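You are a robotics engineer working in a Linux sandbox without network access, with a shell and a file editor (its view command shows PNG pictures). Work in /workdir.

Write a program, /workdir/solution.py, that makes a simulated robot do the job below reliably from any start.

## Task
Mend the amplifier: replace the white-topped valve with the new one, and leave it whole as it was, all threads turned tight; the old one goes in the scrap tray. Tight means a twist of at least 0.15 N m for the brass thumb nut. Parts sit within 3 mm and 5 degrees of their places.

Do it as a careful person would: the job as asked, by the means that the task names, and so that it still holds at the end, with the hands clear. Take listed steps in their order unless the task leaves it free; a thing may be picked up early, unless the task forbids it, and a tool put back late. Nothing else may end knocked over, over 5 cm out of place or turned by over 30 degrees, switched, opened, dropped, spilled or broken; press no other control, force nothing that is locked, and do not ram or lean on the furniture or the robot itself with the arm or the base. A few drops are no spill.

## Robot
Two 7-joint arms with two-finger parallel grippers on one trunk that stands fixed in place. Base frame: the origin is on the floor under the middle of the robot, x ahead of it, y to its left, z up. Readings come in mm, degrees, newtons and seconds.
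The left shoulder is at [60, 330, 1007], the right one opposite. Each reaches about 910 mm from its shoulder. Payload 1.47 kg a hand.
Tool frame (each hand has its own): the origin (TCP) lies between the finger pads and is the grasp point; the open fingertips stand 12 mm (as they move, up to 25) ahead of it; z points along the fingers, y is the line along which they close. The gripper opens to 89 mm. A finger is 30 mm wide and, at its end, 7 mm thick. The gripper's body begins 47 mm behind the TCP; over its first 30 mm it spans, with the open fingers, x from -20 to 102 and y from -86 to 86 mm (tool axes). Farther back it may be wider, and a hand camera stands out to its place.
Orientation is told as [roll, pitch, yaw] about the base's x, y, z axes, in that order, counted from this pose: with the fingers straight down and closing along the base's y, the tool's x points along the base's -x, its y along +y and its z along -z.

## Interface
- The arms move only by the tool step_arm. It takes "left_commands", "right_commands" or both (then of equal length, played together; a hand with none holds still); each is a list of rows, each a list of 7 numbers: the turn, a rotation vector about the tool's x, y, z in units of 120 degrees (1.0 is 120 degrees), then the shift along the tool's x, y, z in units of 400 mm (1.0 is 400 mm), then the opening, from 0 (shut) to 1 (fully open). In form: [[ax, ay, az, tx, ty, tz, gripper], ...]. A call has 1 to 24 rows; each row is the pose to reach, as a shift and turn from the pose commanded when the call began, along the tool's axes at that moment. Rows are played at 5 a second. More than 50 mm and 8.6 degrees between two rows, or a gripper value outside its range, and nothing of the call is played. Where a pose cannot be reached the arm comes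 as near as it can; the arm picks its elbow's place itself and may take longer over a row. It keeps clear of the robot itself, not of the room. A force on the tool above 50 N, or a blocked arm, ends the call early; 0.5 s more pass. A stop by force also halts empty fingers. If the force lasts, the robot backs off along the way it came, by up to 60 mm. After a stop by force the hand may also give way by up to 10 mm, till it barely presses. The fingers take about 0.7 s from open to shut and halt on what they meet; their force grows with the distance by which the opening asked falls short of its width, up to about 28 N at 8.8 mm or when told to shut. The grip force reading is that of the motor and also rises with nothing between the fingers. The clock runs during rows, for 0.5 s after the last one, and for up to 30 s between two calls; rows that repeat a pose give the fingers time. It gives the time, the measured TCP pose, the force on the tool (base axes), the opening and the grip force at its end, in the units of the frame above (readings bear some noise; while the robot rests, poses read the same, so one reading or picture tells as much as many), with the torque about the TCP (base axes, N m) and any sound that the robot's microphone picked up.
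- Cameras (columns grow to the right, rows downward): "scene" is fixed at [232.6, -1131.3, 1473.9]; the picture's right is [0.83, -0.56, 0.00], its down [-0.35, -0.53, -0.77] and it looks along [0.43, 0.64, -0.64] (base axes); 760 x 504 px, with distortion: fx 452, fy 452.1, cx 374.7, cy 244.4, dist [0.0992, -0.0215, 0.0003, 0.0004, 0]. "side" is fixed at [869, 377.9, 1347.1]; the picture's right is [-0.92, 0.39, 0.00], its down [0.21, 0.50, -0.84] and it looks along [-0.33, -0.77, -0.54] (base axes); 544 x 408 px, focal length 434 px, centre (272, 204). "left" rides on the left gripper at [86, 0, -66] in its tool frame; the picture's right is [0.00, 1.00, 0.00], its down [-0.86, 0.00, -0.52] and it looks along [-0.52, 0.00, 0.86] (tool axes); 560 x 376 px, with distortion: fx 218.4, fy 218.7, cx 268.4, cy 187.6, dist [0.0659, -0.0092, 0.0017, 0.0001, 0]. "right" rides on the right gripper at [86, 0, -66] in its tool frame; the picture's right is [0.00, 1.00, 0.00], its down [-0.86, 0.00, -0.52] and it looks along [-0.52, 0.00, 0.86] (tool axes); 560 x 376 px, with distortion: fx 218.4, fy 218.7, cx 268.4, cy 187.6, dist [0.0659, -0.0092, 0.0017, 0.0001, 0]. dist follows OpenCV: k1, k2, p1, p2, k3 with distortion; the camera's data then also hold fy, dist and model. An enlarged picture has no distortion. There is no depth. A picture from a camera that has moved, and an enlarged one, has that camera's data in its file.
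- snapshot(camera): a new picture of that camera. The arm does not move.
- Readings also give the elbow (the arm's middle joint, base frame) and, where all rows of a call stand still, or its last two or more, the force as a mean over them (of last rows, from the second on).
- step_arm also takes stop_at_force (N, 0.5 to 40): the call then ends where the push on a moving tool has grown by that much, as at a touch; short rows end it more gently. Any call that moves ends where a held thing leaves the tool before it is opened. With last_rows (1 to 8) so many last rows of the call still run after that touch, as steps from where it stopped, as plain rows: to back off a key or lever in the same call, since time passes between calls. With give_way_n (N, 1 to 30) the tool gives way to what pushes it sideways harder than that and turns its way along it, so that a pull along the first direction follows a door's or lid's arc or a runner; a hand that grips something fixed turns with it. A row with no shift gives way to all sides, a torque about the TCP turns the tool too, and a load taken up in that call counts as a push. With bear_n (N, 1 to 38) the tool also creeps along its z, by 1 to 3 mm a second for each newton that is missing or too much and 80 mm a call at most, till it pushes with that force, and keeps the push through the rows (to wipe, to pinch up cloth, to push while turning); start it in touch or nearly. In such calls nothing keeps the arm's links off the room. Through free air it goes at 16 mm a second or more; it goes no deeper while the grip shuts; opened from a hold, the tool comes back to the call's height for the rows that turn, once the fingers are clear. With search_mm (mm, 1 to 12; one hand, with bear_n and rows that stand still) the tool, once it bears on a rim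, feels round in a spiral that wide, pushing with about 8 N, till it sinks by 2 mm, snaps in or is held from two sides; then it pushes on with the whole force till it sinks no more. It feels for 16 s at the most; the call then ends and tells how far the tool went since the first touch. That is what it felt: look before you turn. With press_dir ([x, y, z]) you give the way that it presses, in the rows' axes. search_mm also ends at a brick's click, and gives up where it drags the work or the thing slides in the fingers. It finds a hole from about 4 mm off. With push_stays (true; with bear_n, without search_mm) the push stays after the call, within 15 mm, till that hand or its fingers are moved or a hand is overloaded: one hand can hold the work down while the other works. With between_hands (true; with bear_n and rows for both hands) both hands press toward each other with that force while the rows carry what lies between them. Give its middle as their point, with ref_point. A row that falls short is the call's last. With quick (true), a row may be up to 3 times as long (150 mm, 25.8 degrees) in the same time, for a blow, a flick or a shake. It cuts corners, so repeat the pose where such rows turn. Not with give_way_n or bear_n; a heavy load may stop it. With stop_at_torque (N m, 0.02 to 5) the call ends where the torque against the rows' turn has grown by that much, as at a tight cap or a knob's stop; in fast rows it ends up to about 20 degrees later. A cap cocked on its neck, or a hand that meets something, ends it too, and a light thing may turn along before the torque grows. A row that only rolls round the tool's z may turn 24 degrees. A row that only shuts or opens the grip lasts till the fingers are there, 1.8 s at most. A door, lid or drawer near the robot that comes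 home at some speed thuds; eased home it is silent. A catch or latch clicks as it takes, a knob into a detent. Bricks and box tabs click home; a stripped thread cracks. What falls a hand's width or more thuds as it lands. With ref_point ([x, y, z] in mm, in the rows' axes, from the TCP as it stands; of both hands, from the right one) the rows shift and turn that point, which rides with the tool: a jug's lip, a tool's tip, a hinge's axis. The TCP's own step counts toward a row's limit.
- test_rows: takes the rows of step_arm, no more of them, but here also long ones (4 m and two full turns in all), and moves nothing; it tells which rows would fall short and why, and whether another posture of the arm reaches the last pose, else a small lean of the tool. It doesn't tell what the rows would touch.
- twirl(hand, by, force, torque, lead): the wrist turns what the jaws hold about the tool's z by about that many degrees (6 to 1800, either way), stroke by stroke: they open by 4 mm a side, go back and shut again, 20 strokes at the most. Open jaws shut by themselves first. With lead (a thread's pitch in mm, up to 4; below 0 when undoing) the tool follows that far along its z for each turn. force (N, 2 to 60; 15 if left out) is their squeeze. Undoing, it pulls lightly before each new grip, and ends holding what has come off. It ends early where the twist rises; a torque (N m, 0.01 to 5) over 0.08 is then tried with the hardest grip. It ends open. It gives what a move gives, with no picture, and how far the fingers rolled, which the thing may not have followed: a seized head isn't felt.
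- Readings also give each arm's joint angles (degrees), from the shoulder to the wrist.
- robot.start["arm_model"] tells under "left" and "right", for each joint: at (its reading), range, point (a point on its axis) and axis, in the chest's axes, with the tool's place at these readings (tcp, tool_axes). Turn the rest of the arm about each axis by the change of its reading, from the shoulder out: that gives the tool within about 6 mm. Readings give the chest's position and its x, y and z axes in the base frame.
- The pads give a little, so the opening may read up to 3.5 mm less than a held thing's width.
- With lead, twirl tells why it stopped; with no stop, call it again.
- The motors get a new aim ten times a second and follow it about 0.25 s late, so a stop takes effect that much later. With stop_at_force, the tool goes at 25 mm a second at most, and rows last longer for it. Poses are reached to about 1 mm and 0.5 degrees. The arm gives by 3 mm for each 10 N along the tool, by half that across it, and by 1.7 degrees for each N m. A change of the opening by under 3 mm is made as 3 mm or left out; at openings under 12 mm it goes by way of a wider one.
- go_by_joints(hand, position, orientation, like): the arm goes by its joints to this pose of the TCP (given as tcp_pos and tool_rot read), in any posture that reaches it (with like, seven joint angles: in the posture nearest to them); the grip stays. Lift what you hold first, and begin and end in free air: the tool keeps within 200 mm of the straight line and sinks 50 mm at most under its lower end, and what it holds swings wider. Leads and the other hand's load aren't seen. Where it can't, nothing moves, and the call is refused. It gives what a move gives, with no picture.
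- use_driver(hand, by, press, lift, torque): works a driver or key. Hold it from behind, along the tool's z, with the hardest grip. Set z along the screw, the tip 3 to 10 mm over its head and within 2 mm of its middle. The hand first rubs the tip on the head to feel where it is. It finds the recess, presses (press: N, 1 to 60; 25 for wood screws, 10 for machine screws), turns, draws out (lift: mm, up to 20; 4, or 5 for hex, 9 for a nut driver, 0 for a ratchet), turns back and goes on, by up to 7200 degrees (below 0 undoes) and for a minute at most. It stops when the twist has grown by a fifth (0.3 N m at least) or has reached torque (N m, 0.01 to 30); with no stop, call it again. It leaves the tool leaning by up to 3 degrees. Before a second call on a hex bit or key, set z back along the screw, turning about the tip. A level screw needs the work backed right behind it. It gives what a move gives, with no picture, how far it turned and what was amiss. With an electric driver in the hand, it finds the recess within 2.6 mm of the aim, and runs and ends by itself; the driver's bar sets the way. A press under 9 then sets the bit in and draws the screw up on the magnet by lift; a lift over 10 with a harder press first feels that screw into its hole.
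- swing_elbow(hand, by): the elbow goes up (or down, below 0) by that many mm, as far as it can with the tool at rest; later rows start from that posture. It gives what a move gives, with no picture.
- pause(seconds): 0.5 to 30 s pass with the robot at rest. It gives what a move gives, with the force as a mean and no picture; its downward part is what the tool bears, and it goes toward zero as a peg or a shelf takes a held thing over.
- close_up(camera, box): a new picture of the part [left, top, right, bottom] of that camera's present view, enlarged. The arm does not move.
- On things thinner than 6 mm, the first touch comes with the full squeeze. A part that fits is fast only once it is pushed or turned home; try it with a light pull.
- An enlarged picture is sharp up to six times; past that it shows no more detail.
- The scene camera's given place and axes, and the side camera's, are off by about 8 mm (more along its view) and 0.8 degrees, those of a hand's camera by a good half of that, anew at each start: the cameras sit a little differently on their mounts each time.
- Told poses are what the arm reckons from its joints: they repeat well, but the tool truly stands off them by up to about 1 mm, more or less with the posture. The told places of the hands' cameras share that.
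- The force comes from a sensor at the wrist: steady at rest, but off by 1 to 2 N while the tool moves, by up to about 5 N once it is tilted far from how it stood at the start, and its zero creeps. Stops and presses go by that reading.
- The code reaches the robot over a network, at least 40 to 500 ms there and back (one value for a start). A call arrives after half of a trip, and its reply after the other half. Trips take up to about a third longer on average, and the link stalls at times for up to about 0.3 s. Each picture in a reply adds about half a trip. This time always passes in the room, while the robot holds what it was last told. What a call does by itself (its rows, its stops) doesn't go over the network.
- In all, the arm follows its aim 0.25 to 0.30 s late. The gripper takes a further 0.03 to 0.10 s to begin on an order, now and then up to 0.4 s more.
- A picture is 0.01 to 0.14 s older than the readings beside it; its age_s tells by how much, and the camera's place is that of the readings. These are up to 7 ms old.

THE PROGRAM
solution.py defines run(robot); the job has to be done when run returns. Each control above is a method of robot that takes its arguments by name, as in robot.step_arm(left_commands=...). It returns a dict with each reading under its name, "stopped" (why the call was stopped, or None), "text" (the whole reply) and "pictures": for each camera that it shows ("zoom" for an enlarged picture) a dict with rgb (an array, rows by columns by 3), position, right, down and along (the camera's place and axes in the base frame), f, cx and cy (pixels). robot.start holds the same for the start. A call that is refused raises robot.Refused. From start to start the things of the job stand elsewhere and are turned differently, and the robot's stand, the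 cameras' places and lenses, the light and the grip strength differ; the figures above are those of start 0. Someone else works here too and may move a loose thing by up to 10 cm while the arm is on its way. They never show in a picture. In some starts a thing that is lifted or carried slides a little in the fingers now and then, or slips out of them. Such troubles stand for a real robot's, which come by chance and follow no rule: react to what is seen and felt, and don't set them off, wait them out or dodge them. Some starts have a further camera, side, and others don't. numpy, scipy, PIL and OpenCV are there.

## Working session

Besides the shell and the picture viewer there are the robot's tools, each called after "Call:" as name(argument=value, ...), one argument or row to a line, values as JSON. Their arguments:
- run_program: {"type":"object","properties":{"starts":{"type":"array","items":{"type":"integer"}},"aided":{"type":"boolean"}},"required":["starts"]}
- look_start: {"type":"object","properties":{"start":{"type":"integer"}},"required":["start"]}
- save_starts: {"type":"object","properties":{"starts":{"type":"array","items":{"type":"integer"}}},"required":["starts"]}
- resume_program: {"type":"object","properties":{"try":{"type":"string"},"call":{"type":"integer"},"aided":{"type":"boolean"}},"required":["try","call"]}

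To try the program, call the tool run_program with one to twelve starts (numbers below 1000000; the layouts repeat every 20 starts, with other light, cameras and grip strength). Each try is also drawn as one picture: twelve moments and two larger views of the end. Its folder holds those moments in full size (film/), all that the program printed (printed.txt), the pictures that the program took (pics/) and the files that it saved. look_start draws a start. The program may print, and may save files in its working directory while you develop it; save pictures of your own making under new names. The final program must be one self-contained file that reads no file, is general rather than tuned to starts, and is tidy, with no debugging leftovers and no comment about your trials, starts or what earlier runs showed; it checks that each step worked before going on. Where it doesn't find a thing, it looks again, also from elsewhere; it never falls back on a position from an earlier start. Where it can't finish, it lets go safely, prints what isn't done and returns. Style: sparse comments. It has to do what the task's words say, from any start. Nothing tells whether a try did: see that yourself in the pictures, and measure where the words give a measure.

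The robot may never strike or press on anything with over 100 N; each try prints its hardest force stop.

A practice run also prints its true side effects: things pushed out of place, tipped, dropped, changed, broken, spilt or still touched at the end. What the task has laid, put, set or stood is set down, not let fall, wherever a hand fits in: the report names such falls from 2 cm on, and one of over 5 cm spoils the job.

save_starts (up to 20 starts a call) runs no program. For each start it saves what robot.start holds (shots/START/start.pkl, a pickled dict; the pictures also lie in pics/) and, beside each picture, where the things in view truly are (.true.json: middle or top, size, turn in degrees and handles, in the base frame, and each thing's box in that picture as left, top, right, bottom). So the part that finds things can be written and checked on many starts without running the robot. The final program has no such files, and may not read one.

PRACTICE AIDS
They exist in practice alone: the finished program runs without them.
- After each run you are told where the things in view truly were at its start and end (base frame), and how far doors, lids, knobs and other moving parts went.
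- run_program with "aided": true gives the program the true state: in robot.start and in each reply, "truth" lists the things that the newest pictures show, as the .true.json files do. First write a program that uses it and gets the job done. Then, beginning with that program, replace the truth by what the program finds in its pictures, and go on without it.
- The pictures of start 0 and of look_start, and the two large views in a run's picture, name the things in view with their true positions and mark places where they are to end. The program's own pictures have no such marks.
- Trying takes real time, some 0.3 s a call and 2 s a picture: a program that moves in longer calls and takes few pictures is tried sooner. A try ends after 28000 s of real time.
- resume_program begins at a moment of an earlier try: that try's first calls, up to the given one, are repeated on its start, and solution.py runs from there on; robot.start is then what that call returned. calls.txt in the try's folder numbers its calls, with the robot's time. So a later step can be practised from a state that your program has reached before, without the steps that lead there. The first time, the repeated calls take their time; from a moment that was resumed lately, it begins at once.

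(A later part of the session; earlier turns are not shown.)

```bash
cd /workdir; cut -c1-230 runs/012_start4/trace.txt | grep -v "regrip\|twist<unscrew" | head -170
```

```text
0 0 start r _run_code<_run_module_as_main [380.6 -94.0 1157.7] [-0.1 0.0 -0.2] F [0.0 0.0 0.0] T [0.0 0.0 0.0] o 88.7  
# ===== find the amplifier
1 7 go_by r by_joints<detour<travel<park<use<survey<guarded<attempt [350.0 -330.3 1147.6] [-0.2 0.0 179.9] F [-0.4 0.3 -0.2] T [-0.04 -0.06 0.01] o 88.7  
2 8 step_ l set_jaws<calibrate<use<survey<guarded<attempt [329.5 212.6 1138.9] [0.0 -0.1 0.0] F [0.0 0.1 0.0] T [-0.02 0.01 0.0] o 88.7  
3 11 go_by l by_joints<detour<travel<face<calibrate<use<survey [621.0 -4.6 981.3] [-5.2 1.6 39.6] F [-0.2 -0.1 0.2] T [0.01 -0.03 0.0] o 88.7  
5 14 go_by l by_joints<detour<travel<face<calibrate<use<survey [645.9 -4.2 985.1] [-3.7 11.6 119.9] F [0.1 -0.4 -0.1] T [0.06 -0.01 0.01] o 88.7  
7 16 go_by l by_joints<detour<travel<face<calibrate<use<survey [655.7 12.9 984.2] [3.3 11.4 -177.6] F [0.3 0.1 0.0] T [-0.02 0.02 -0.01] o 88.7  
9 19 go_by l by_joints<detour<travel<face<calibrate<use<survey [643.1 35.7 980.9] [5.0 1.6 -97.1] F [0.3 0.0 -0.1] T [0.0 0.03 0.0] o 88.7  
# cal left [ 2.76  4.48 -7.28] [-0.17  0.04 -0.13] err [1. 0. 0.] yaw -91.8/-92.0 tilt 0.0/0 4.1s
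# ===== take off the first nut
# strokes right lean 0 (np.float64(60.0), np.float64(352.0)) 0.4s
11 26 go_by l by_joints<detour<travel<park<use<take<unscrew<guarded [349.8 329.8 1147.1] [0.1 -0.1 179.8] F [0.2 -0.1 0.1] T [0.02 0.03 -0.01] o 88.7  
12 27 step_ r set_jaws<calibrate<use<take<unscrew<guarded [350.1 -330.1 1147.6] [-0.1 0.0 -180.0] F [-0.8 -0.1 -0.4] T [0.01 -0.12 0.01] o 88.7  
13 30 go_by r by_joints<detour<travel<face<calibrate<use<take [655.1 -23.6 980.6] [-5.0 1.6 97.7] F [-0.6 0.1 -0.3] T [-0.02 -0.1 0.01] o 88.7  
15 33 go_by r by_joints<detour<travel<face<calibrate<use<take [668.3 -1.5 985.2] [-3.6 11.6 178.1] F [-0.3 -0.2 0.2] T [0.02 -0.05 0.01] o 88.7  
17 36 go_by r by_joints<detour<travel<face<calibrate<use<take [657.8 16.3 984.3] [3.4 11.3 -119.4] F [-0.7 0.4 0.0] T [-0.04 -0.11 -0.01] o 88.7  
19 39 go_by r by_joints<detour<travel<face<calibrate<use<take [631.7 16.7 981.4] [4.9 1.6 -39.3] F [-0.4 -0.2 0.0] T [0.03 -0.07 0.0] o 88.7  
# cal right [ 0.56  0.08 -2.01] [-0.07  0.03  0.1 ] err [1. 0. 0.] yaw -91.8/-92.0 tilt 0.0/0 5.5s
21 49 go_by r by_joints<detour<travel<take<unscrew<guarded<attempt [619.2 -73.7 961.3] [0.1 -0.2 58.3] F [-0.4 -0.2 -0.3] T [0.01 -0.07 0.01] o 88.7  
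22 51 step_ r set_jaws<take<unscrew<guarded<attempt [619.2 -73.7 961.3] [0.1 -0.2 58.4] F [-0.3 -0.3 -0.4] T [0.03 -0.06 0.01] o 33.7  
# fit first nut reach 7 sup 0.65 moved [-0.8  0.   0. ] err [ 0.8  0.3 -0.5] yaw -31.8/-92.0 tilt 0.0/0 0.1s
24 52 step_ r glide<take<unscrew<guarded<attempt [619.7 -73.5 957.2] [0.1 0.3 58.4] F [-0.4 0.0 -0.1] T [-0.01 -0.07 0.01] o 33.7  
25 54 step_ r glide<take<unscrew<guarded<attempt [618.1 -74.0 915.9] [-0.3 -0.2 57.9] F [-0.5 0.1 -0.1] T [-0.02 -0.09 0.01] o 33.7 {'stop_at_force': 6} 
26 55 step_ r glide<settle<take<unscrew<guarded<attempt [619.5 -73.6 916.1] [0.2 -0.2 58.4] F [-0.2 -0.3 -0.2] T [0.04 -0.04 0.01] o 33.7  
27 56 step_ r glide<settle<take<unscrew<guarded<attempt [618.2 -73.9 917.4] [0.1 0.3 58.4] F [-0.2 -0.1 -0.2] T [0.01 -0.03 0.0] o 33.7  
28 57 step_ r glide<settle<take<unscrew<guarded<attempt [618.6 -72.7 916.4] [-0.3 0.1 57.9] F [-0.6 -0.2 -0.2] T [0.08 -0.1 0.01] o 33.7  
29 58 step_ r set_jaws<take<unscrew<guarded<attempt [619.4 -73.5 916.3] [-0.2 -0.1 57.8] F [0.5 0.8 0.0] T [-0.04 -0.05 0.01] o 23.5  
55 121 step_ r holds_fast<unscrew<guarded<attempt [619.8 -75.0 922.0] [0.0 -0.2 -9.3] F [2.1 -0.9 -1.3] T [-0.05 -0.06 0.03] o 22.8 {'stop_at_force': 5} stopped in row 4 (right hand): the force on the tool changed by as much as wa
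60 132 step_ r holds_fast<unscrew<guarded<attempt [619.2 -73.9 929.3] [0.1 -0.1 -10.0] F [-0.2 -0.1 -0.5] T [0.0 -0.03 0.0] o 23.1 {'stop_at_force': 5} 
61 133 step_ r lift<unscrew<guarded<attempt [619.0 -74.3 959.5] [0.1 -0.1 -10.0] F [0.6 0.1 -0.8] T [-0.04 0.07 0.0] o 23.1  
# route first nut 2.5 ('right', 'lean 0', array([-0., -0., 26.]), 'goal', array([ 710., -230.,  740.]), 'tilt 0') 0.0s
62 135 step_ r glide<detour<travel<carry<lay [618.7 -74.3 1029.2] [0.0 -0.1 -10.0] F [-0.2 0.3 -0.3] T [-0.04 -0.04 0.01] o 23.1  
63 139 go_by r by_joints<detour<travel<carry<lay<store<unscrew [710.0 -229.5 811.3] [-0.1 0.0 135.0] F [-0.5 0.2 -0.8] T [-0.04 -0.08 0.01] o 23.1  
# held first nut err [-1.  -0.5  0.3] yaw 45.0/-130.0 tilt 0.1/0
64 140 step_ r glide<lay<store<unscrew<guarded<attempt [710.3 -230.4 783.5] [-0.1 0.1 135.1] F [-0.2 0.1 -0.3] T [-0.02 -0.03 0.01] o 23.1  
65 142 step_ r lay<store<unscrew<guarded<attempt [710.4 -230.7 766.4] [-0.1 0.0 135.1] F [0.3 0.0 0.1] T [0.0 0.01 0.01] o 23.1 {'stop_at_force': 3} stopped in row 7 (right hand): the force on the tool changed by as much as was as
66 144 step_ r set_jaws<let_go<lay<store<unscrew<guarded [710.4 -230.7 766.3] [-0.1 0.0 135.1] F [0.1 0.0 0.2] T [-0.01 0.02 0.0] o 34.0  
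67 145 step_ r glide<let_go<lay<store<unscrew [709.8 -230.7 811.1] [-0.1 0.0 135.1] F [0.2 -0.1 -0.4] T [0.01 0.03 0.01] o 34.0  
# let go ('first nut', 'err [-1.   0.   0.5] yaw 45.0/-129.0 tilt 0.0/0')
# ===== take off the second nut
# strokes left lean 0 (np.float64(372.0), np.float64(664.0)) 0.4s
68 148 go_by r by_joints<detour<travel<park<use<take<unscrew<guarded [349.8 -330.3 1147.4] [0.0 0.0 179.8] F [-0.2 -0.1 0.6] T [0.01 -0.04 0.01] o 34.0  
69 152 go_by l by_joints<detour<travel<take<unscrew<guarded<attempt [624.4 90.6 961.2] [0.1 0.0 10.3] F [0.0 0.0 0.3] T [0.0 0.01 0.0] o 88.7  
70 154 step_ l set_jaws<take<unscrew<guarded<attempt [624.5 90.7 961.2] [0.1 0.0 10.4] F [-0.1 0.0 -0.3] T [-0.01 -0.01 -0.01] o 33.7  
# fit second nut reach 7 sup 0.86 moved [-0.8  0.5  0. ] err [ 0.8  0.7 -0.5] yaw -79.8/-92.0 tilt 0.0/0 0.1s
72 155 step_ l glide<take<unscrew<guarded<attempt [624.0 89.8 956.9] [0.1 0.0 10.4] F [0.1 0.2 -0.2] T [-0.04 0.02 -0.01] o 33.7  
73 157 step_ l glide<take<unscrew<guarded<attempt [623.4 90.9 916.0] [0.1 0.0 9.9] F [0.1 0.3 0.1] T [-0.04 0.02 -0.01] o 33.7 {'stop_at_force': 6} 
74 158 step_ l glide<settle<take<unscrew<guarded<attempt [624.7 90.3 917.3] [-0.4 0.3 10.4] F [0.0 -0.2 -0.2] T [0.01 0.0 -0.01] o 33.7  
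75 159 step_ l glide<settle<take<unscrew<guarded<attempt [623.7 91.3 915.8] [0.0 0.0 10.4] F [0.2 -0.2 -0.3] T [0.02 0.02 -0.01] o 33.7  
76 160 step_ l glide<settle<take<unscrew<guarded<attempt [623.1 90.4 917.0] [0.3 -0.2 10.0] F [-0.4 0.5 -0.1] T [-0.05 -0.07 -0.01] o 33.7  
77 161 step_ l set_jaws<take<unscrew<guarded<attempt [623.2 90.1 917.1] [0.4 -0.3 9.8] F [0.1 -0.4 -0.1] T [-0.04 0.03 -0.02] o 23.5  
103 225 step_ l holds_fast<unscrew<guarded<attempt [623.9 90.0 922.1] [-0.2 0.2 -57.3] F [-0.6 -1.2 -0.2] T [-0.06 0.03 0.01] o 23.1 {'stop_at_force': 5} stopped in row 4 (left hand): the force on the tool changed by as much as wa
108 236 step_ l holds_fast<unscrew<guarded<attempt [623.6 90.7 930.4] [0.1 0.1 -57.8] F [0.1 -0.1 -0.3] T [0.02 0.01 -0.01] o 23.5 {'stop_at_force': 5} 
109 237 step_ l lift<unscrew<guarded<attempt [622.9 91.0 960.5] [0.1 0.1 -57.8] F [0.1 0.0 -0.5] T [-0.01 0.01 -0.01] o 23.5  
# route second nut 2.6 ('left', 'lean 0', array([-0.,  0., 26.]), 'goal', array([630., 410., 740.]), 'tilt 0') 0.0s
110 240 go_by l by_joints<detour<travel<carry<lay<store<unscrew [630.3 410.3 811.5] [0.0 0.0 -134.9] F [-0.2 0.1 -0.7] T [-0.01 -0.04 -0.01] o 23.1  
# held second nut err [ 1.3  1.3 -0.5] yaw 135.1/-4.0 tilt 0.0/0
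111 241 step_ l glide<lay<store<unscrew<guarded<attempt [629.9 409.8 782.5] [0.0 0.0 -134.8] F [-0.1 0.0 -0.3] T [0.0 -0.03 -0.01] o 23.1  
112 243 step_ l lay<store<unscrew<guarded<attempt [630.2 409.8 766.3] [-0.1 0.0 -134.8] F [0.1 0.0 -0.2] T [0.01 -0.01 0.0] o 23.1 {'stop_at_force': 3} stopped in row 7 (left hand): the force on the tool changed by as much as was 
113 244 step_ l set_jaws<let_go<lay<store<unscrew<guarded [630.2 409.8 766.3] [-0.1 0.0 -134.8] F [0.0 0.1 0.1] T [-0.03 0.0 0.0] o 34.0  
114 246 step_ l glide<let_go<lay<store<unscrew [629.5 409.8 811.6] [-0.1 0.0 -134.8] F [-0.1 0.2 0.0] T [-0.04 -0.02 -0.01] o 34.0  
# let go ('second nut', 'err [1.  1.  0.5] yaw 135.0/-5.0 tilt 0.0/0')
# ===== take off the bar
# route bar 5.2 ('right', 'lean 0', array([ 0., -0., 14.]), 'goal', array([ 730., -490.,  752.]), 'tilt 0') 0.5s
115 250 go_by l by_joints<detour<travel<park<use<take<fetch<store [350.1 329.6 1147.6] [0.0 0.3 180.0] F [0.1 0.0 -0.4] T [-0.01 0.01 -0.01] o 34.0  
116 252 go_by r by_joints<detour<travel<take<fetch<store<guarded<attempt [621.1 9.1 947.7] [-0.3 -0.2 -91.6] F [-0.2 0.0 -0.4] T [-0.01 -0.03 0.01] o 34.0  
117 253 step_ r glide<travel<take<fetch<store<guarded [623.1 7.8 950.5] [0.1 0.4 -91.7] F [-0.3 -0.3 -0.3] T [0.03 -0.06 0.01] o 34.0  
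118 254 step_ r set_jaws<take<fetch<store<guarded<attempt [623.4 6.9 950.1] [0.2 0.3 -91.7] F [0.2 -0.1 0.2] T [0.0 0.02 0.0] o 58.1  
# fit bar reach 7 sup 0.78 moved [-0.3 -1.6  0. ] err [ 0.7 -1.4  0. ] yaw -92.1/-92.0 tilt 0.0/0 0.4s
120 256 step_ r glide<take<fetch<store<guarded<attempt [621.3 7.3 944.7] [0.1 -0.2 -92.2] F [0.3 -0.6 0.0] T [0.08 0.04 0.0] o 58.1  
121 258 step_ r glide<take<fetch<store<guarded<attempt [621.6 6.8 903.5] [0.0 -0.2 -92.2] F [0.0 -0.3 -0.1] T [0.05 -0.01 0.01] o 58.1 {'stop_at_force': 6} 
122 259 step_ r glide<settle<take<fetch<store<guarded [621.6 6.7 904.8] [0.2 0.3 -92.2] F [0.0 -0.1 0.0] T [0.0 0.0 0.0] o 58.1  
123 260 step_ r glide<settle<take<fetch<store<guarded [622.6 6.1 903.6] [-0.5 0.0 -91.8] F [-0.8 -0.2 0.2] T [0.02 -0.13 0.01] o 58.1  
124 260 step_ r glide<settle<take<fetch<store<guarded [621.5 7.0 905.2] [0.0 -0.2 -92.2] F [-0.3 -0.2 -0.1] T [0.01 -0.06 0.0] o 58.1  
125 262 step_ r set_jaws<take<fetch<store<guarded<attempt [621.4 6.5 903.6] [0.1 0.1 -92.2] F [0.0 0.0 -0.5] T [-0.01 -0.01 0.0] o 38.8  
126 264 step_ r lift<fetch<store<guarded<attempt [619.8 6.8 948.9] [0.1 0.1 -92.2] F [0.2 -0.7 -1.4] T [0.1 0.03 0.01] o 38.8  
127 266 step_ r glide<detour<travel<carry<lay [621.0 6.3 983.1] [0.1 0.1 -92.2] F [-0.1 -0.1 -1.0] T [-0.01 -0.02 0.0] o 38.8  
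128 267 go_by r by_joints<detour<travel<carry<lay<store<guarded [729.4 -489.9 844.3] [0.1 0.0 -164.8] F [0.1 -0.2 -1.7] T [0.02 0.03 0.0] o 38.8  
129 269 step_ r glide<travel<carry<lay<store [730.4 -489.4 813.4] [0.0 0.1 -165.3] F [0.0 -0.5 -1.0] T [0.07 0.0 0.0] o 38.8  
# held bar err [-1.4 -1.6 -0.2] yaw -165.2/-165.0 tilt 0.1/0
130 271 step_ r glide<lay<store<guarded<attempt [730.0 -490.2 780.0] [0.2 0.2 -165.3] F [-0.2 -0.3 -1.1] T [0.02 -0.05 0.0] o 38.8  
131 273 step_ r lay<store<guarded<attempt [729.8 -490.0 765.7] [0.2 0.2 -165.3] F [-0.1 -0.4 -0.7] T [0.07 -0.05 0.0] o 38.8 {'stop_at_force': 3} stopped in row 6 (right hand): the force on the tool changed by as much as was asked
132 274 step_ r set_jaws<let_go<lay<store<guarded<attempt [729.8 -489.3 765.4] [0.1 0.2 -165.2] F [-0.3 1.5 -0.9] T [0.07 -0.05 0.04] o 58.1  
133 276 step_ r glide<let_go<lay<store<guarded [729.9 -489.8 811.1] [0.2 0.2 -165.3] F [-0.1 0.2 0.2] T [-0.04 -0.02 0.0] o 58.5  
# let go ('bar', 'err [-1. -1.  0.] yaw -165.0/-165.0 tilt 0.0/0')
# ===== put the old valve in the scrap tray
134 279 go_by r by_joints<detour<travel<park<use<find<scrap<guarded [349.5 -329.6 1146.9] [0.2 0.1 -180.0] F [0.3 0.3 0.0] T [-0.05 0.03 0.0] o 58.5  
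135 282 go_by l by_joints<detour<travel<face<find<scrap<guarded<attempt [608.1 293.6 898.5] [0.0 31.0 123.1] F [0.4 -0.7 0.2] T [0.14 0.04 0.05] o 34.0  
137 283 step_ l glide<travel<face<identify<find<scrap [621.0 288.6 859.8] [-0.2 31.4 109.8] F [0.6 -0.9 0.4] T [0.16 0.06 0.04] o 34.0  
# fit scrap tray reach 14 sup 0.93 moved [-8.1 10.3  0. ] err [0.9 0.3 0. ] yaw 179.9/-90.0 tilt 0.0/0 0.2s
# fit scrap tray reach 3 sup 0.95 moved [0. 0. 0.] err [0.9 0.3 0. ] yaw 179.9/-90.0 tilt 0.0/0 0.1s
# route old valve 7.3 ('left', 'lean 30', array([-7., -0., 36.]), 'goal', array([610., 254., 775.]), 'tilt 62') 0.2s
139 286 step_ l glide<detour<travel<take<fetch<scrap [620.4 288.9 894.6] [-0.1 31.3 110.0] F [0.6 -1.0 0.2] T [0.18 0.05 0.05] o 34.0  
140 287 go_by l by_joints<detour<travel<take<fetch<scrap<guarded<attempt [621.5 0.8 984.7] [0.0 29.7 88.1] F [0.4 -1.2 0.2] T [0.2 0.06 0.02] o 34.0  
141 288 step_ l glide<travel<take<fetch<scrap<guarded [622.5 2.1 914.3] [0.0 30.4 88.2] F [0.1 -1.0 0.8] T [0.22 0.02 0.05] o 34.0  
142 289 step_ l set_jaws<take<fetch<scrap<guarded<attempt [622.4 2.2 914.0] [0.0 30.4 88.2] F [0.1 -1.2 0.5] T [0.22 0.01 0.05] o 43.2  
# fit old valve reach 7 sup 0.42 moved [-0.8 -0.5  0. ] err [ 0.1 -0.2  0. ] yaw -1.8/-92.0 tilt 0.4/0 0.1s
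144 290 step_ l glide<take<fetch<scrap<guarded<attempt [620.5 -1.6 911.2] [0.1 30.4 88.2] F [0.1 -1.0 0.4] T [0.19 0.01 0.05] o 43.2  
145 293 step_ l glide<take<fetch<scrap<guarded<attempt [620.8 -21.0 875.3] [0.1 30.4 88.7] F [0.1 -1.1 0.5] T [0.2 0.01 0.06] o 43.2 {'stop_at_force': 6} 
146 294 step_ l glide<settle<take<fetch<scrap<guarded [620.8 -20.8 876.6] [0.1 30.4 88.2] F [0.1 -1.1 0.5] T [0.21 0.01 0.05] o 43.2  
147 295 step_ l glide<settle<take<fetch<scrap<guarded [620.1 -21.9 875.4] [0.1 30.4 88.2] F [0.3 -1.1 0.5] T [0.21 0.04 0.04] o 43.2  
148 296 step_ l glide<settle<take<fetch<scrap<guarded [620.7 -20.5 875.3] [0.1 30.4 88.3] F [0.4 -1.2 0.5] T [0.22 0.05 0.03] o 43.2  
149 297 step_ l set_jaws<take<fetch<scrap<guarded<attempt [620.6 -20.6 875.4] [0.1 30.4 88.3] F [0.1 -1.0 0.6] T [0.2 0.07 0.03] o 28.9  
150 298 step_ l lift<fetch<scrap<guarded<attempt [619.6 -21.1 919.9] [0.2 30.4 88.3] F [0.1 -0.9 -0.1] T [0.18 0.01 0.06] o 28.9  heard: pop
151 300 step_ l glide<detour<travel<carry<aim_at [492.5 58.5 920.8] [0.0 30.4 88.2] F [0.6 -1.7 -0.4] T [0.25 0.07 0.01] o 28.9  
152 303 go_by l by_joints<detour<travel<carry<aim_at<scrap<guarded [629.4 273.4 842.8] [0.0 -32.1 -135.1] F [-0.6 -1.3 -0.1] T [0.22 -0.07 0.02] o 28.9  
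# held old valve err [ 0.8  0.6 -0.3] yaw 134.9/56.0 tilt 62.1/62
# fit scrap tray reach 7 sup 0.61 moved [ 3.8 -0.2  0. ] err [4.7 0.1 0. ] yaw 179.4/-90.0 tilt 0.0/0 0.3s
154 305 step_ l glide<travel<carry<lay<scrap [633.1 273.6 842.8] [0.0 -32.0 -135.7] F [-0.2 -1.3 -0.4] T [0.2 -0.01 0.01] o 28.9  
# held old valve err [ 0.3  0.  -1.4] yaw 134.3/56.0 tilt 62.0/62
155 306 step_ l glide<lay<scrap<guarded<attempt [632.8 274.2 815.1] [0.0 -32.0 -135.8] F [-0.5 -1.4 -0.2] T [0.22 -0.05 0.02] o 28.9  
156 308 step_ l lay<scrap<guarded<attempt [632.5 274.0 797.0] [0.0 -32.1 -135.7] F [-0.5 -1.1 0.7] T [0.17 0.0 0.02] o 28.9 {'stop_at_force': 3} stopped in row 7 (left hand): the force on the tool changed by as much as was asked; 
157 309 step_ l set_jaws<let_go<lay<scrap<guarded<attempt [632.5 274.0 797.0] [0.0 -32.1 -135.7] F [-0.3 -1.1 0.2] T [0.18 -0.01 0.02] o 43.5  
158 310 step_ l glide<let_go<lay<scrap<guarded [649.7 290.4 834.6] [0.0 -32.0 -135.6] F [-0.4 -1.1 0.0] T [0.17 -0.02 0.03] o 43.5  
# let go ('old valve', 'err [-1.3 15.2  0.3] yaw -45.6/136.0 tilt 91.3/91')
# ===== plug in the new valve
159 314 go_by l by_joints<detour<travel<park<use<find<stand<plug_in [349.7 330.0 1146.5] [0.1 0.1 -180.0] F [0.0 0.2 0.0] T [-0.04 -0.01 0.0] o 43.5  
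160 316 go_by r by_joints<detour<travel<face<find<stand<plug_in<guarded [621.0 -354.9 898.4] [-0.4 31.4 -150.6] F [0.0 0.2 -0.3] T [-0.03 -0.05 -0.02] o 58.5  
162 322 go_by r by_joints<detour<travel<face<identify<find<stand<plug_in [651.1 -302.8 809.0] [-0.1 31.1 110.1] F [0.5 -0.5 -0.6] T [0.01 0.04 -0.02] o 58.5  
# fit valve holder reach 14 sup 1.00 moved [-4.7 -0.2  0. ] err [-0.7 -0.2  0. ] yaw 94.8/-85.0 tilt 0.0/0 0.2s
# fit valve holder reach 3 sup 1.00 moved [0. 0. 0.] err [-0.7 -0.2  0. ] yaw 94.7/-85.0 tilt 0.0/0 0.1s
164 327 go_by r by_joints<detour<travel<face<find<stand<plug_in<guarded [541.6 -407.4 898.9] [-0.2 31.3 -135.6] F [0.1 0.1 0.2] T [-0.05 0.0 0.0] o 58.5  
166 329 step_ r glide<travel<face<identify<find<stand [563.0 -414.1 824.5] [-0.1 31.1 -110.1] F [-0.4 0.2 0.8] T [-0.1 -0.05 -0.03] o 58.5  
# fit new valve reach 14 sup 0.80 moved [-1.1 -8.9 -0.7] err [-0.1 -1.9 -0.4] yaw -163.9/-176.0 tilt 91.1/91 0.6s
# fit new valve reach 14 sup 0.46 moved [  1.6 -15.3   4.1] err [ 2.6 -8.3  4.4] yaw 15.7/-176.0 tilt 91.2/91 0.6s
# fit new valve reach 3 sup 0.82 moved [-0.   0.   0.2] err [-0.1 -1.9 -0.2] yaw -166.9/-176.0 tilt 91.6/91 0.4s
# route new valve 0.9 ('right', 'lean 65', array([-17.,  -0.,  12.]), 'goal', array([ 660., -340.,  800.]), 'tilt 0') 0.1s
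168 332 step_ r glide<detour<travel<take<fetch<stand [562.7 -413.6 859.5] [-0.1 31.0 -110.3] F [-0.5 -0.1 -0.6] T [0.03 -0.09 -0.02] o 58.5  
169 336 go_by r by_joints<detour<travel<take<fetch<stand<plug_in<guarded [579.4 -416.8 810.9] [0.4 -26.6 96.1] F [-0.3 -0.2 -0.3] T [0.03 -0.06 -0.01] o 58.5  
170 338 step_ r set_jaws<take<fetch<stand<plug_in<guarded<attempt [579.3 -416.9 810.8] [0.4 -26.6 96.1] F [-0.4 -0.2 -0.3] T [0.03 -0.07 -0.02] o 43.2  
# fit new valve reach 7 sup 0.91 moved [-0.3  3.5 -3.1] err [-0.3  1.6 -3.3] yaw -18.3/-176.0 tilt 89.6/91 2.8s
172 341 step_ r glide<take<fetch<stand<plug_in<guarded [578.8 -409.6 805.3] [0.0 -24.9 95.5] F [-0.6 -0.1 0.1] T [-0.02 -0.1 -0.03] o 43.2  
173 344 step_ r glide<take<fetch<stand<plug_in<guarded [577.2 -392.6 768.0] [0.3 -24.5 95.4] F [-0.7 0.0 0.3] T [-0.03 -0.11 -0.04] o 43.2 {'stop_at_force': 6} 
174 344 step_ r glide<settle<take<fetch<stand<plug_in [577.1 -393.8 768.0] [0.2 -24.5 95.4] F [-0.7 -0.2 0.2] T [-0.01 -0.12 -0.04] o 43.2  
175 345 step_ r glide<settle<take<fetch<stand<plug_in [576.1 -392.1 769.6] [0.2 -24.4 95.9] F [-0.4 -0.3 0.0] T [0.03 -0.07 -0.03] o 43.2  
176 346 step_ r glide<settle<take<fetch<stand<plug_in [577.1 -393.7 768.3] [0.3 -24.5 95.4] F [-0.7 -0.2 0.5] T [-0.02 -0.1 -0.04] o 43.2  
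177 348 step_ r set_jaws<take<fetch<stand<plug_in<guarded<attempt [577.6 -393.1 768.9] [0.0 -24.5 95.4] F [0.9 -0.3 2.7] T [0.02 -0.1 -0.05] o 28.9  
178 349 step_ r lift<fetch<stand<plug_in<guarded<attempt [576.6 -393.0 812.7] [0.2 -24.4 95.4] F [-0.6 -0.3 -0.4] T [0.02 -0.08 -0.03] o 28.9  
# REFUSED go_by_joints it found no way there; nothing moved
180 352 go_by r by_joints<by_joints<detour<travel<carry<aim_at<into_holder [642.5 -403.4 839.4] [-20.7 17.4 128.8] F [1.1 0.1 -0.4] T [-0.02 0.13 0.0] o 28.9  
181 354 go_by r by_joints<by_joints<detour<travel<carry<aim_at<into_holder [643.1 -337.7 966.9] [-0.4 64.8 174.6] F [0.8 -0.3 -1.7] T [-0.01 -0.13 0.02] o 28.9  
182 355 step_ r glide<travel<carry<aim_at<into_holder [644.2 -338.3 855.6] [-0.1 65.4 174.9] F [1.1 -0.4 -1.6] T [0.01 -0.09 0.04] o 28.9  
# held new valve err [ 3.2 -1.6 -3.3] yaw 84.8/-32.0 tilt 0.4/1
# fit valve holder reach 7 sup 0.44 moved [-0.3 -0.4  0. ] err [-1.  -0.7  0. ] yaw 95.0/-85.0 tilt 0.0/0 0.1s
184 357 step_ r glide<seat<into_holder<stand<plug_in<guarded [643.2 -337.7 831.5] [-1.5 65.0 173.6] F [1.3 -0.1 -1.4] T [-0.01 -0.04 0.0] o 28.9  
185 358 step_ r glide<settle<seat<into_holder<stand<plug_in [642.5 -338.9 830.7] [-0.4 64.8 175.1] F [1.3 -0.4 -1.5] T [0.0 -0.07 0.04] o 28.9  
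186 358 step_ r glide<settle<seat<into_holder<stand<plug_in [642.4 -338.8 830.3] [0.1 65.2 175.5] F [1.2 -0.1 -1.8] T [-0.03 -0.12 -0.01] o 28.9  
187 359 step_ r glide<settle<seat<into_holder<stand<plug_in [644.0 -338.0 831.2] [0.1 65.2 175.0] F [0.8 0.0 -1.5] T [-0.02 -0.1 -0.01] o 28.9  
188 361 step_ r seat<into_holder<stand<plug_in<guarded<attempt [643.3 -338.0 809.2] [0.1 65.3 175.0] F [1.2 0.0 -1.3] T [-0.02 -0.13 -0.01] o 28.9 {'stop_at_force': 5} 
189 362 step_ r set_jaws<let_go<into_holder<stand<plug_in<guarded [643.3 -338.0 809.2] [0.1 65.3 175.0] F [1.1 0.2 -1.2] T [-0.04 -0.11 -0.04] o 42.5  
190 364 step_ r glide<let_go<into_holder<stand<plug_in [602.8 -334.3 828.7] [0.0 65.3 175.0] F [0.7 0.2 -1.2] T [-0.04 -0.13 -0.04] o 42.5  
# let go ('new valve', 'err [ 4.  -1.7 -0.2] yaw 85.0/-32.0 tilt 0.0/0')
191 366 step_ r glide<detour<travel<face<read_stripe<plug_in [602.8 -335.0 938.4] [-0.5 65.1 174.6] F [1.2 0.3 -1.6] T [-0.06 -0.15 -0.07] o 42.5  
192 371 go_by r by_joints<detour<travel<face<read_stripe<plug_in<guarded<att [628.9 -404.9 928.7] [19.0 69.6 -95.2] F [-0.1 0.6 -0.3] T [-0.01 -0.04 -0.07] o 42.5  
193 372 step_ r glide<travel<face<read_stripe<plug_in<guarded [629.3 -404.7 819.0] [18.5 69.8 -95.9] F [-0.8 0.7 0.1] T [-0.07 -0.07 -0.15] o 42.5  
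# fit new valve reach 7 sup 0.97 moved [-4.  -0.7  0. ] err [-0.  -2.4 -0.2] yaw 85.0/-32.0 tilt 0.3/0 0.1s
# stripe -117.02008153648109 -31.984831925540306 err [-0.  -2.4 -0.2] yaw 85.0/-32.0 tilt 0.3/0
# route new valve 1.7 ('right', 'lean 0', array([-0.,  0., 33.]), 'goal', array([621., -28., 840.]), 'tilt 0') 0.1s
# route new valve 1.7 ('right', 'lean 0', array([-0.,  0., 33.]), 'goal', array([621., -28., 840.]), 'tilt 0') 0.2s
195 377 step_ r glide<detour<travel<take<fetch<plug_in [629.2 -474.9 817.9] [18.5 69.8 -96.0] F [-0.8 0.6 -0.6] T [0.02 -0.1 -0.15] o 42.5  
196 381 go_by r by_joints<detour<travel<take<fetch<plug_in<guarded<attempt [586.0 -341.3 877.0] [-0.3 -0.3 166.2] F [0.2 -0.4 -0.1] T [0.04 0.02 0.0] o 42.5  
197 382 step_ r glide<travel<take<fetch<plug_in<guarded [656.7 -341.9 877.8] [0.2 -0.4 165.7] F [0.1 -0.2 0.0] T [0.0 -0.02 0.0] o 42.5  
198 383 step_ r set_jaws<take<fetch<plug_in<guarded<attempt [656.3 -341.8 877.4] [0.2 -0.3 165.8] F [0.0 -0.2 -0.1] T [0.0 -0.02 0.0] o 42.5  
# fit new valve reach 7 sup 0.86 moved [-1.1  1.   0. ] err [-1.1 -1.4 -0.2] yaw -32.0/-32.0 tilt 0.2/0 0.0s
200 384 step_ r glide<take<fetch<plug_in<guarded<attempt [655.7 -340.4 872.5] [0.2 -0.3 165.8] F [0.4 -0.8 -0.1] T [0.09 0.05 0.01] o 42.5  
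201 386 step_ r glide<take<fetch<plug_in<guarded<attempt [654.8 -340.1 832.0] [-0.2 0.1 166.3] F [0.0 -0.2 0.0] T [0.02 -0.02 0.0] o 42.5 {'stop_at_force': 6} 
202 387 step_ r glide<settle<take<fetch<plug_in<guarded [654.5 -340.5 832.5] [0.2 -0.5 165.8] F [0.4 -0.6 -0.3] T [0.07 0.04 0.0] o 42.5  
203 388 step_ r glide<settle<take<fetch<plug_in<guarded [655.7 -340.8 833.0] [0.3 0.0 166.3] F [0.4 -0.4 0.0] T [0.03 0.05 0.0] o 42.5  
204 389 step_ r glide<settle<take<fetch<plug_in<guarded [654.7 -340.3 831.9] [-0.3 -0.4 165.8] F [0.4 -0.3 0.0] T [0.05 0.04 0.0] o 42.5  
205 390 step_ r set_jaws<take<fetch<plug_in<guarded<attempt [654.7 -340.4 832.0] [-0.3 -0.4 165.8] F [0.5 -0.4 0.3] T [0.03 0.08 0.01] o 28.6  
```

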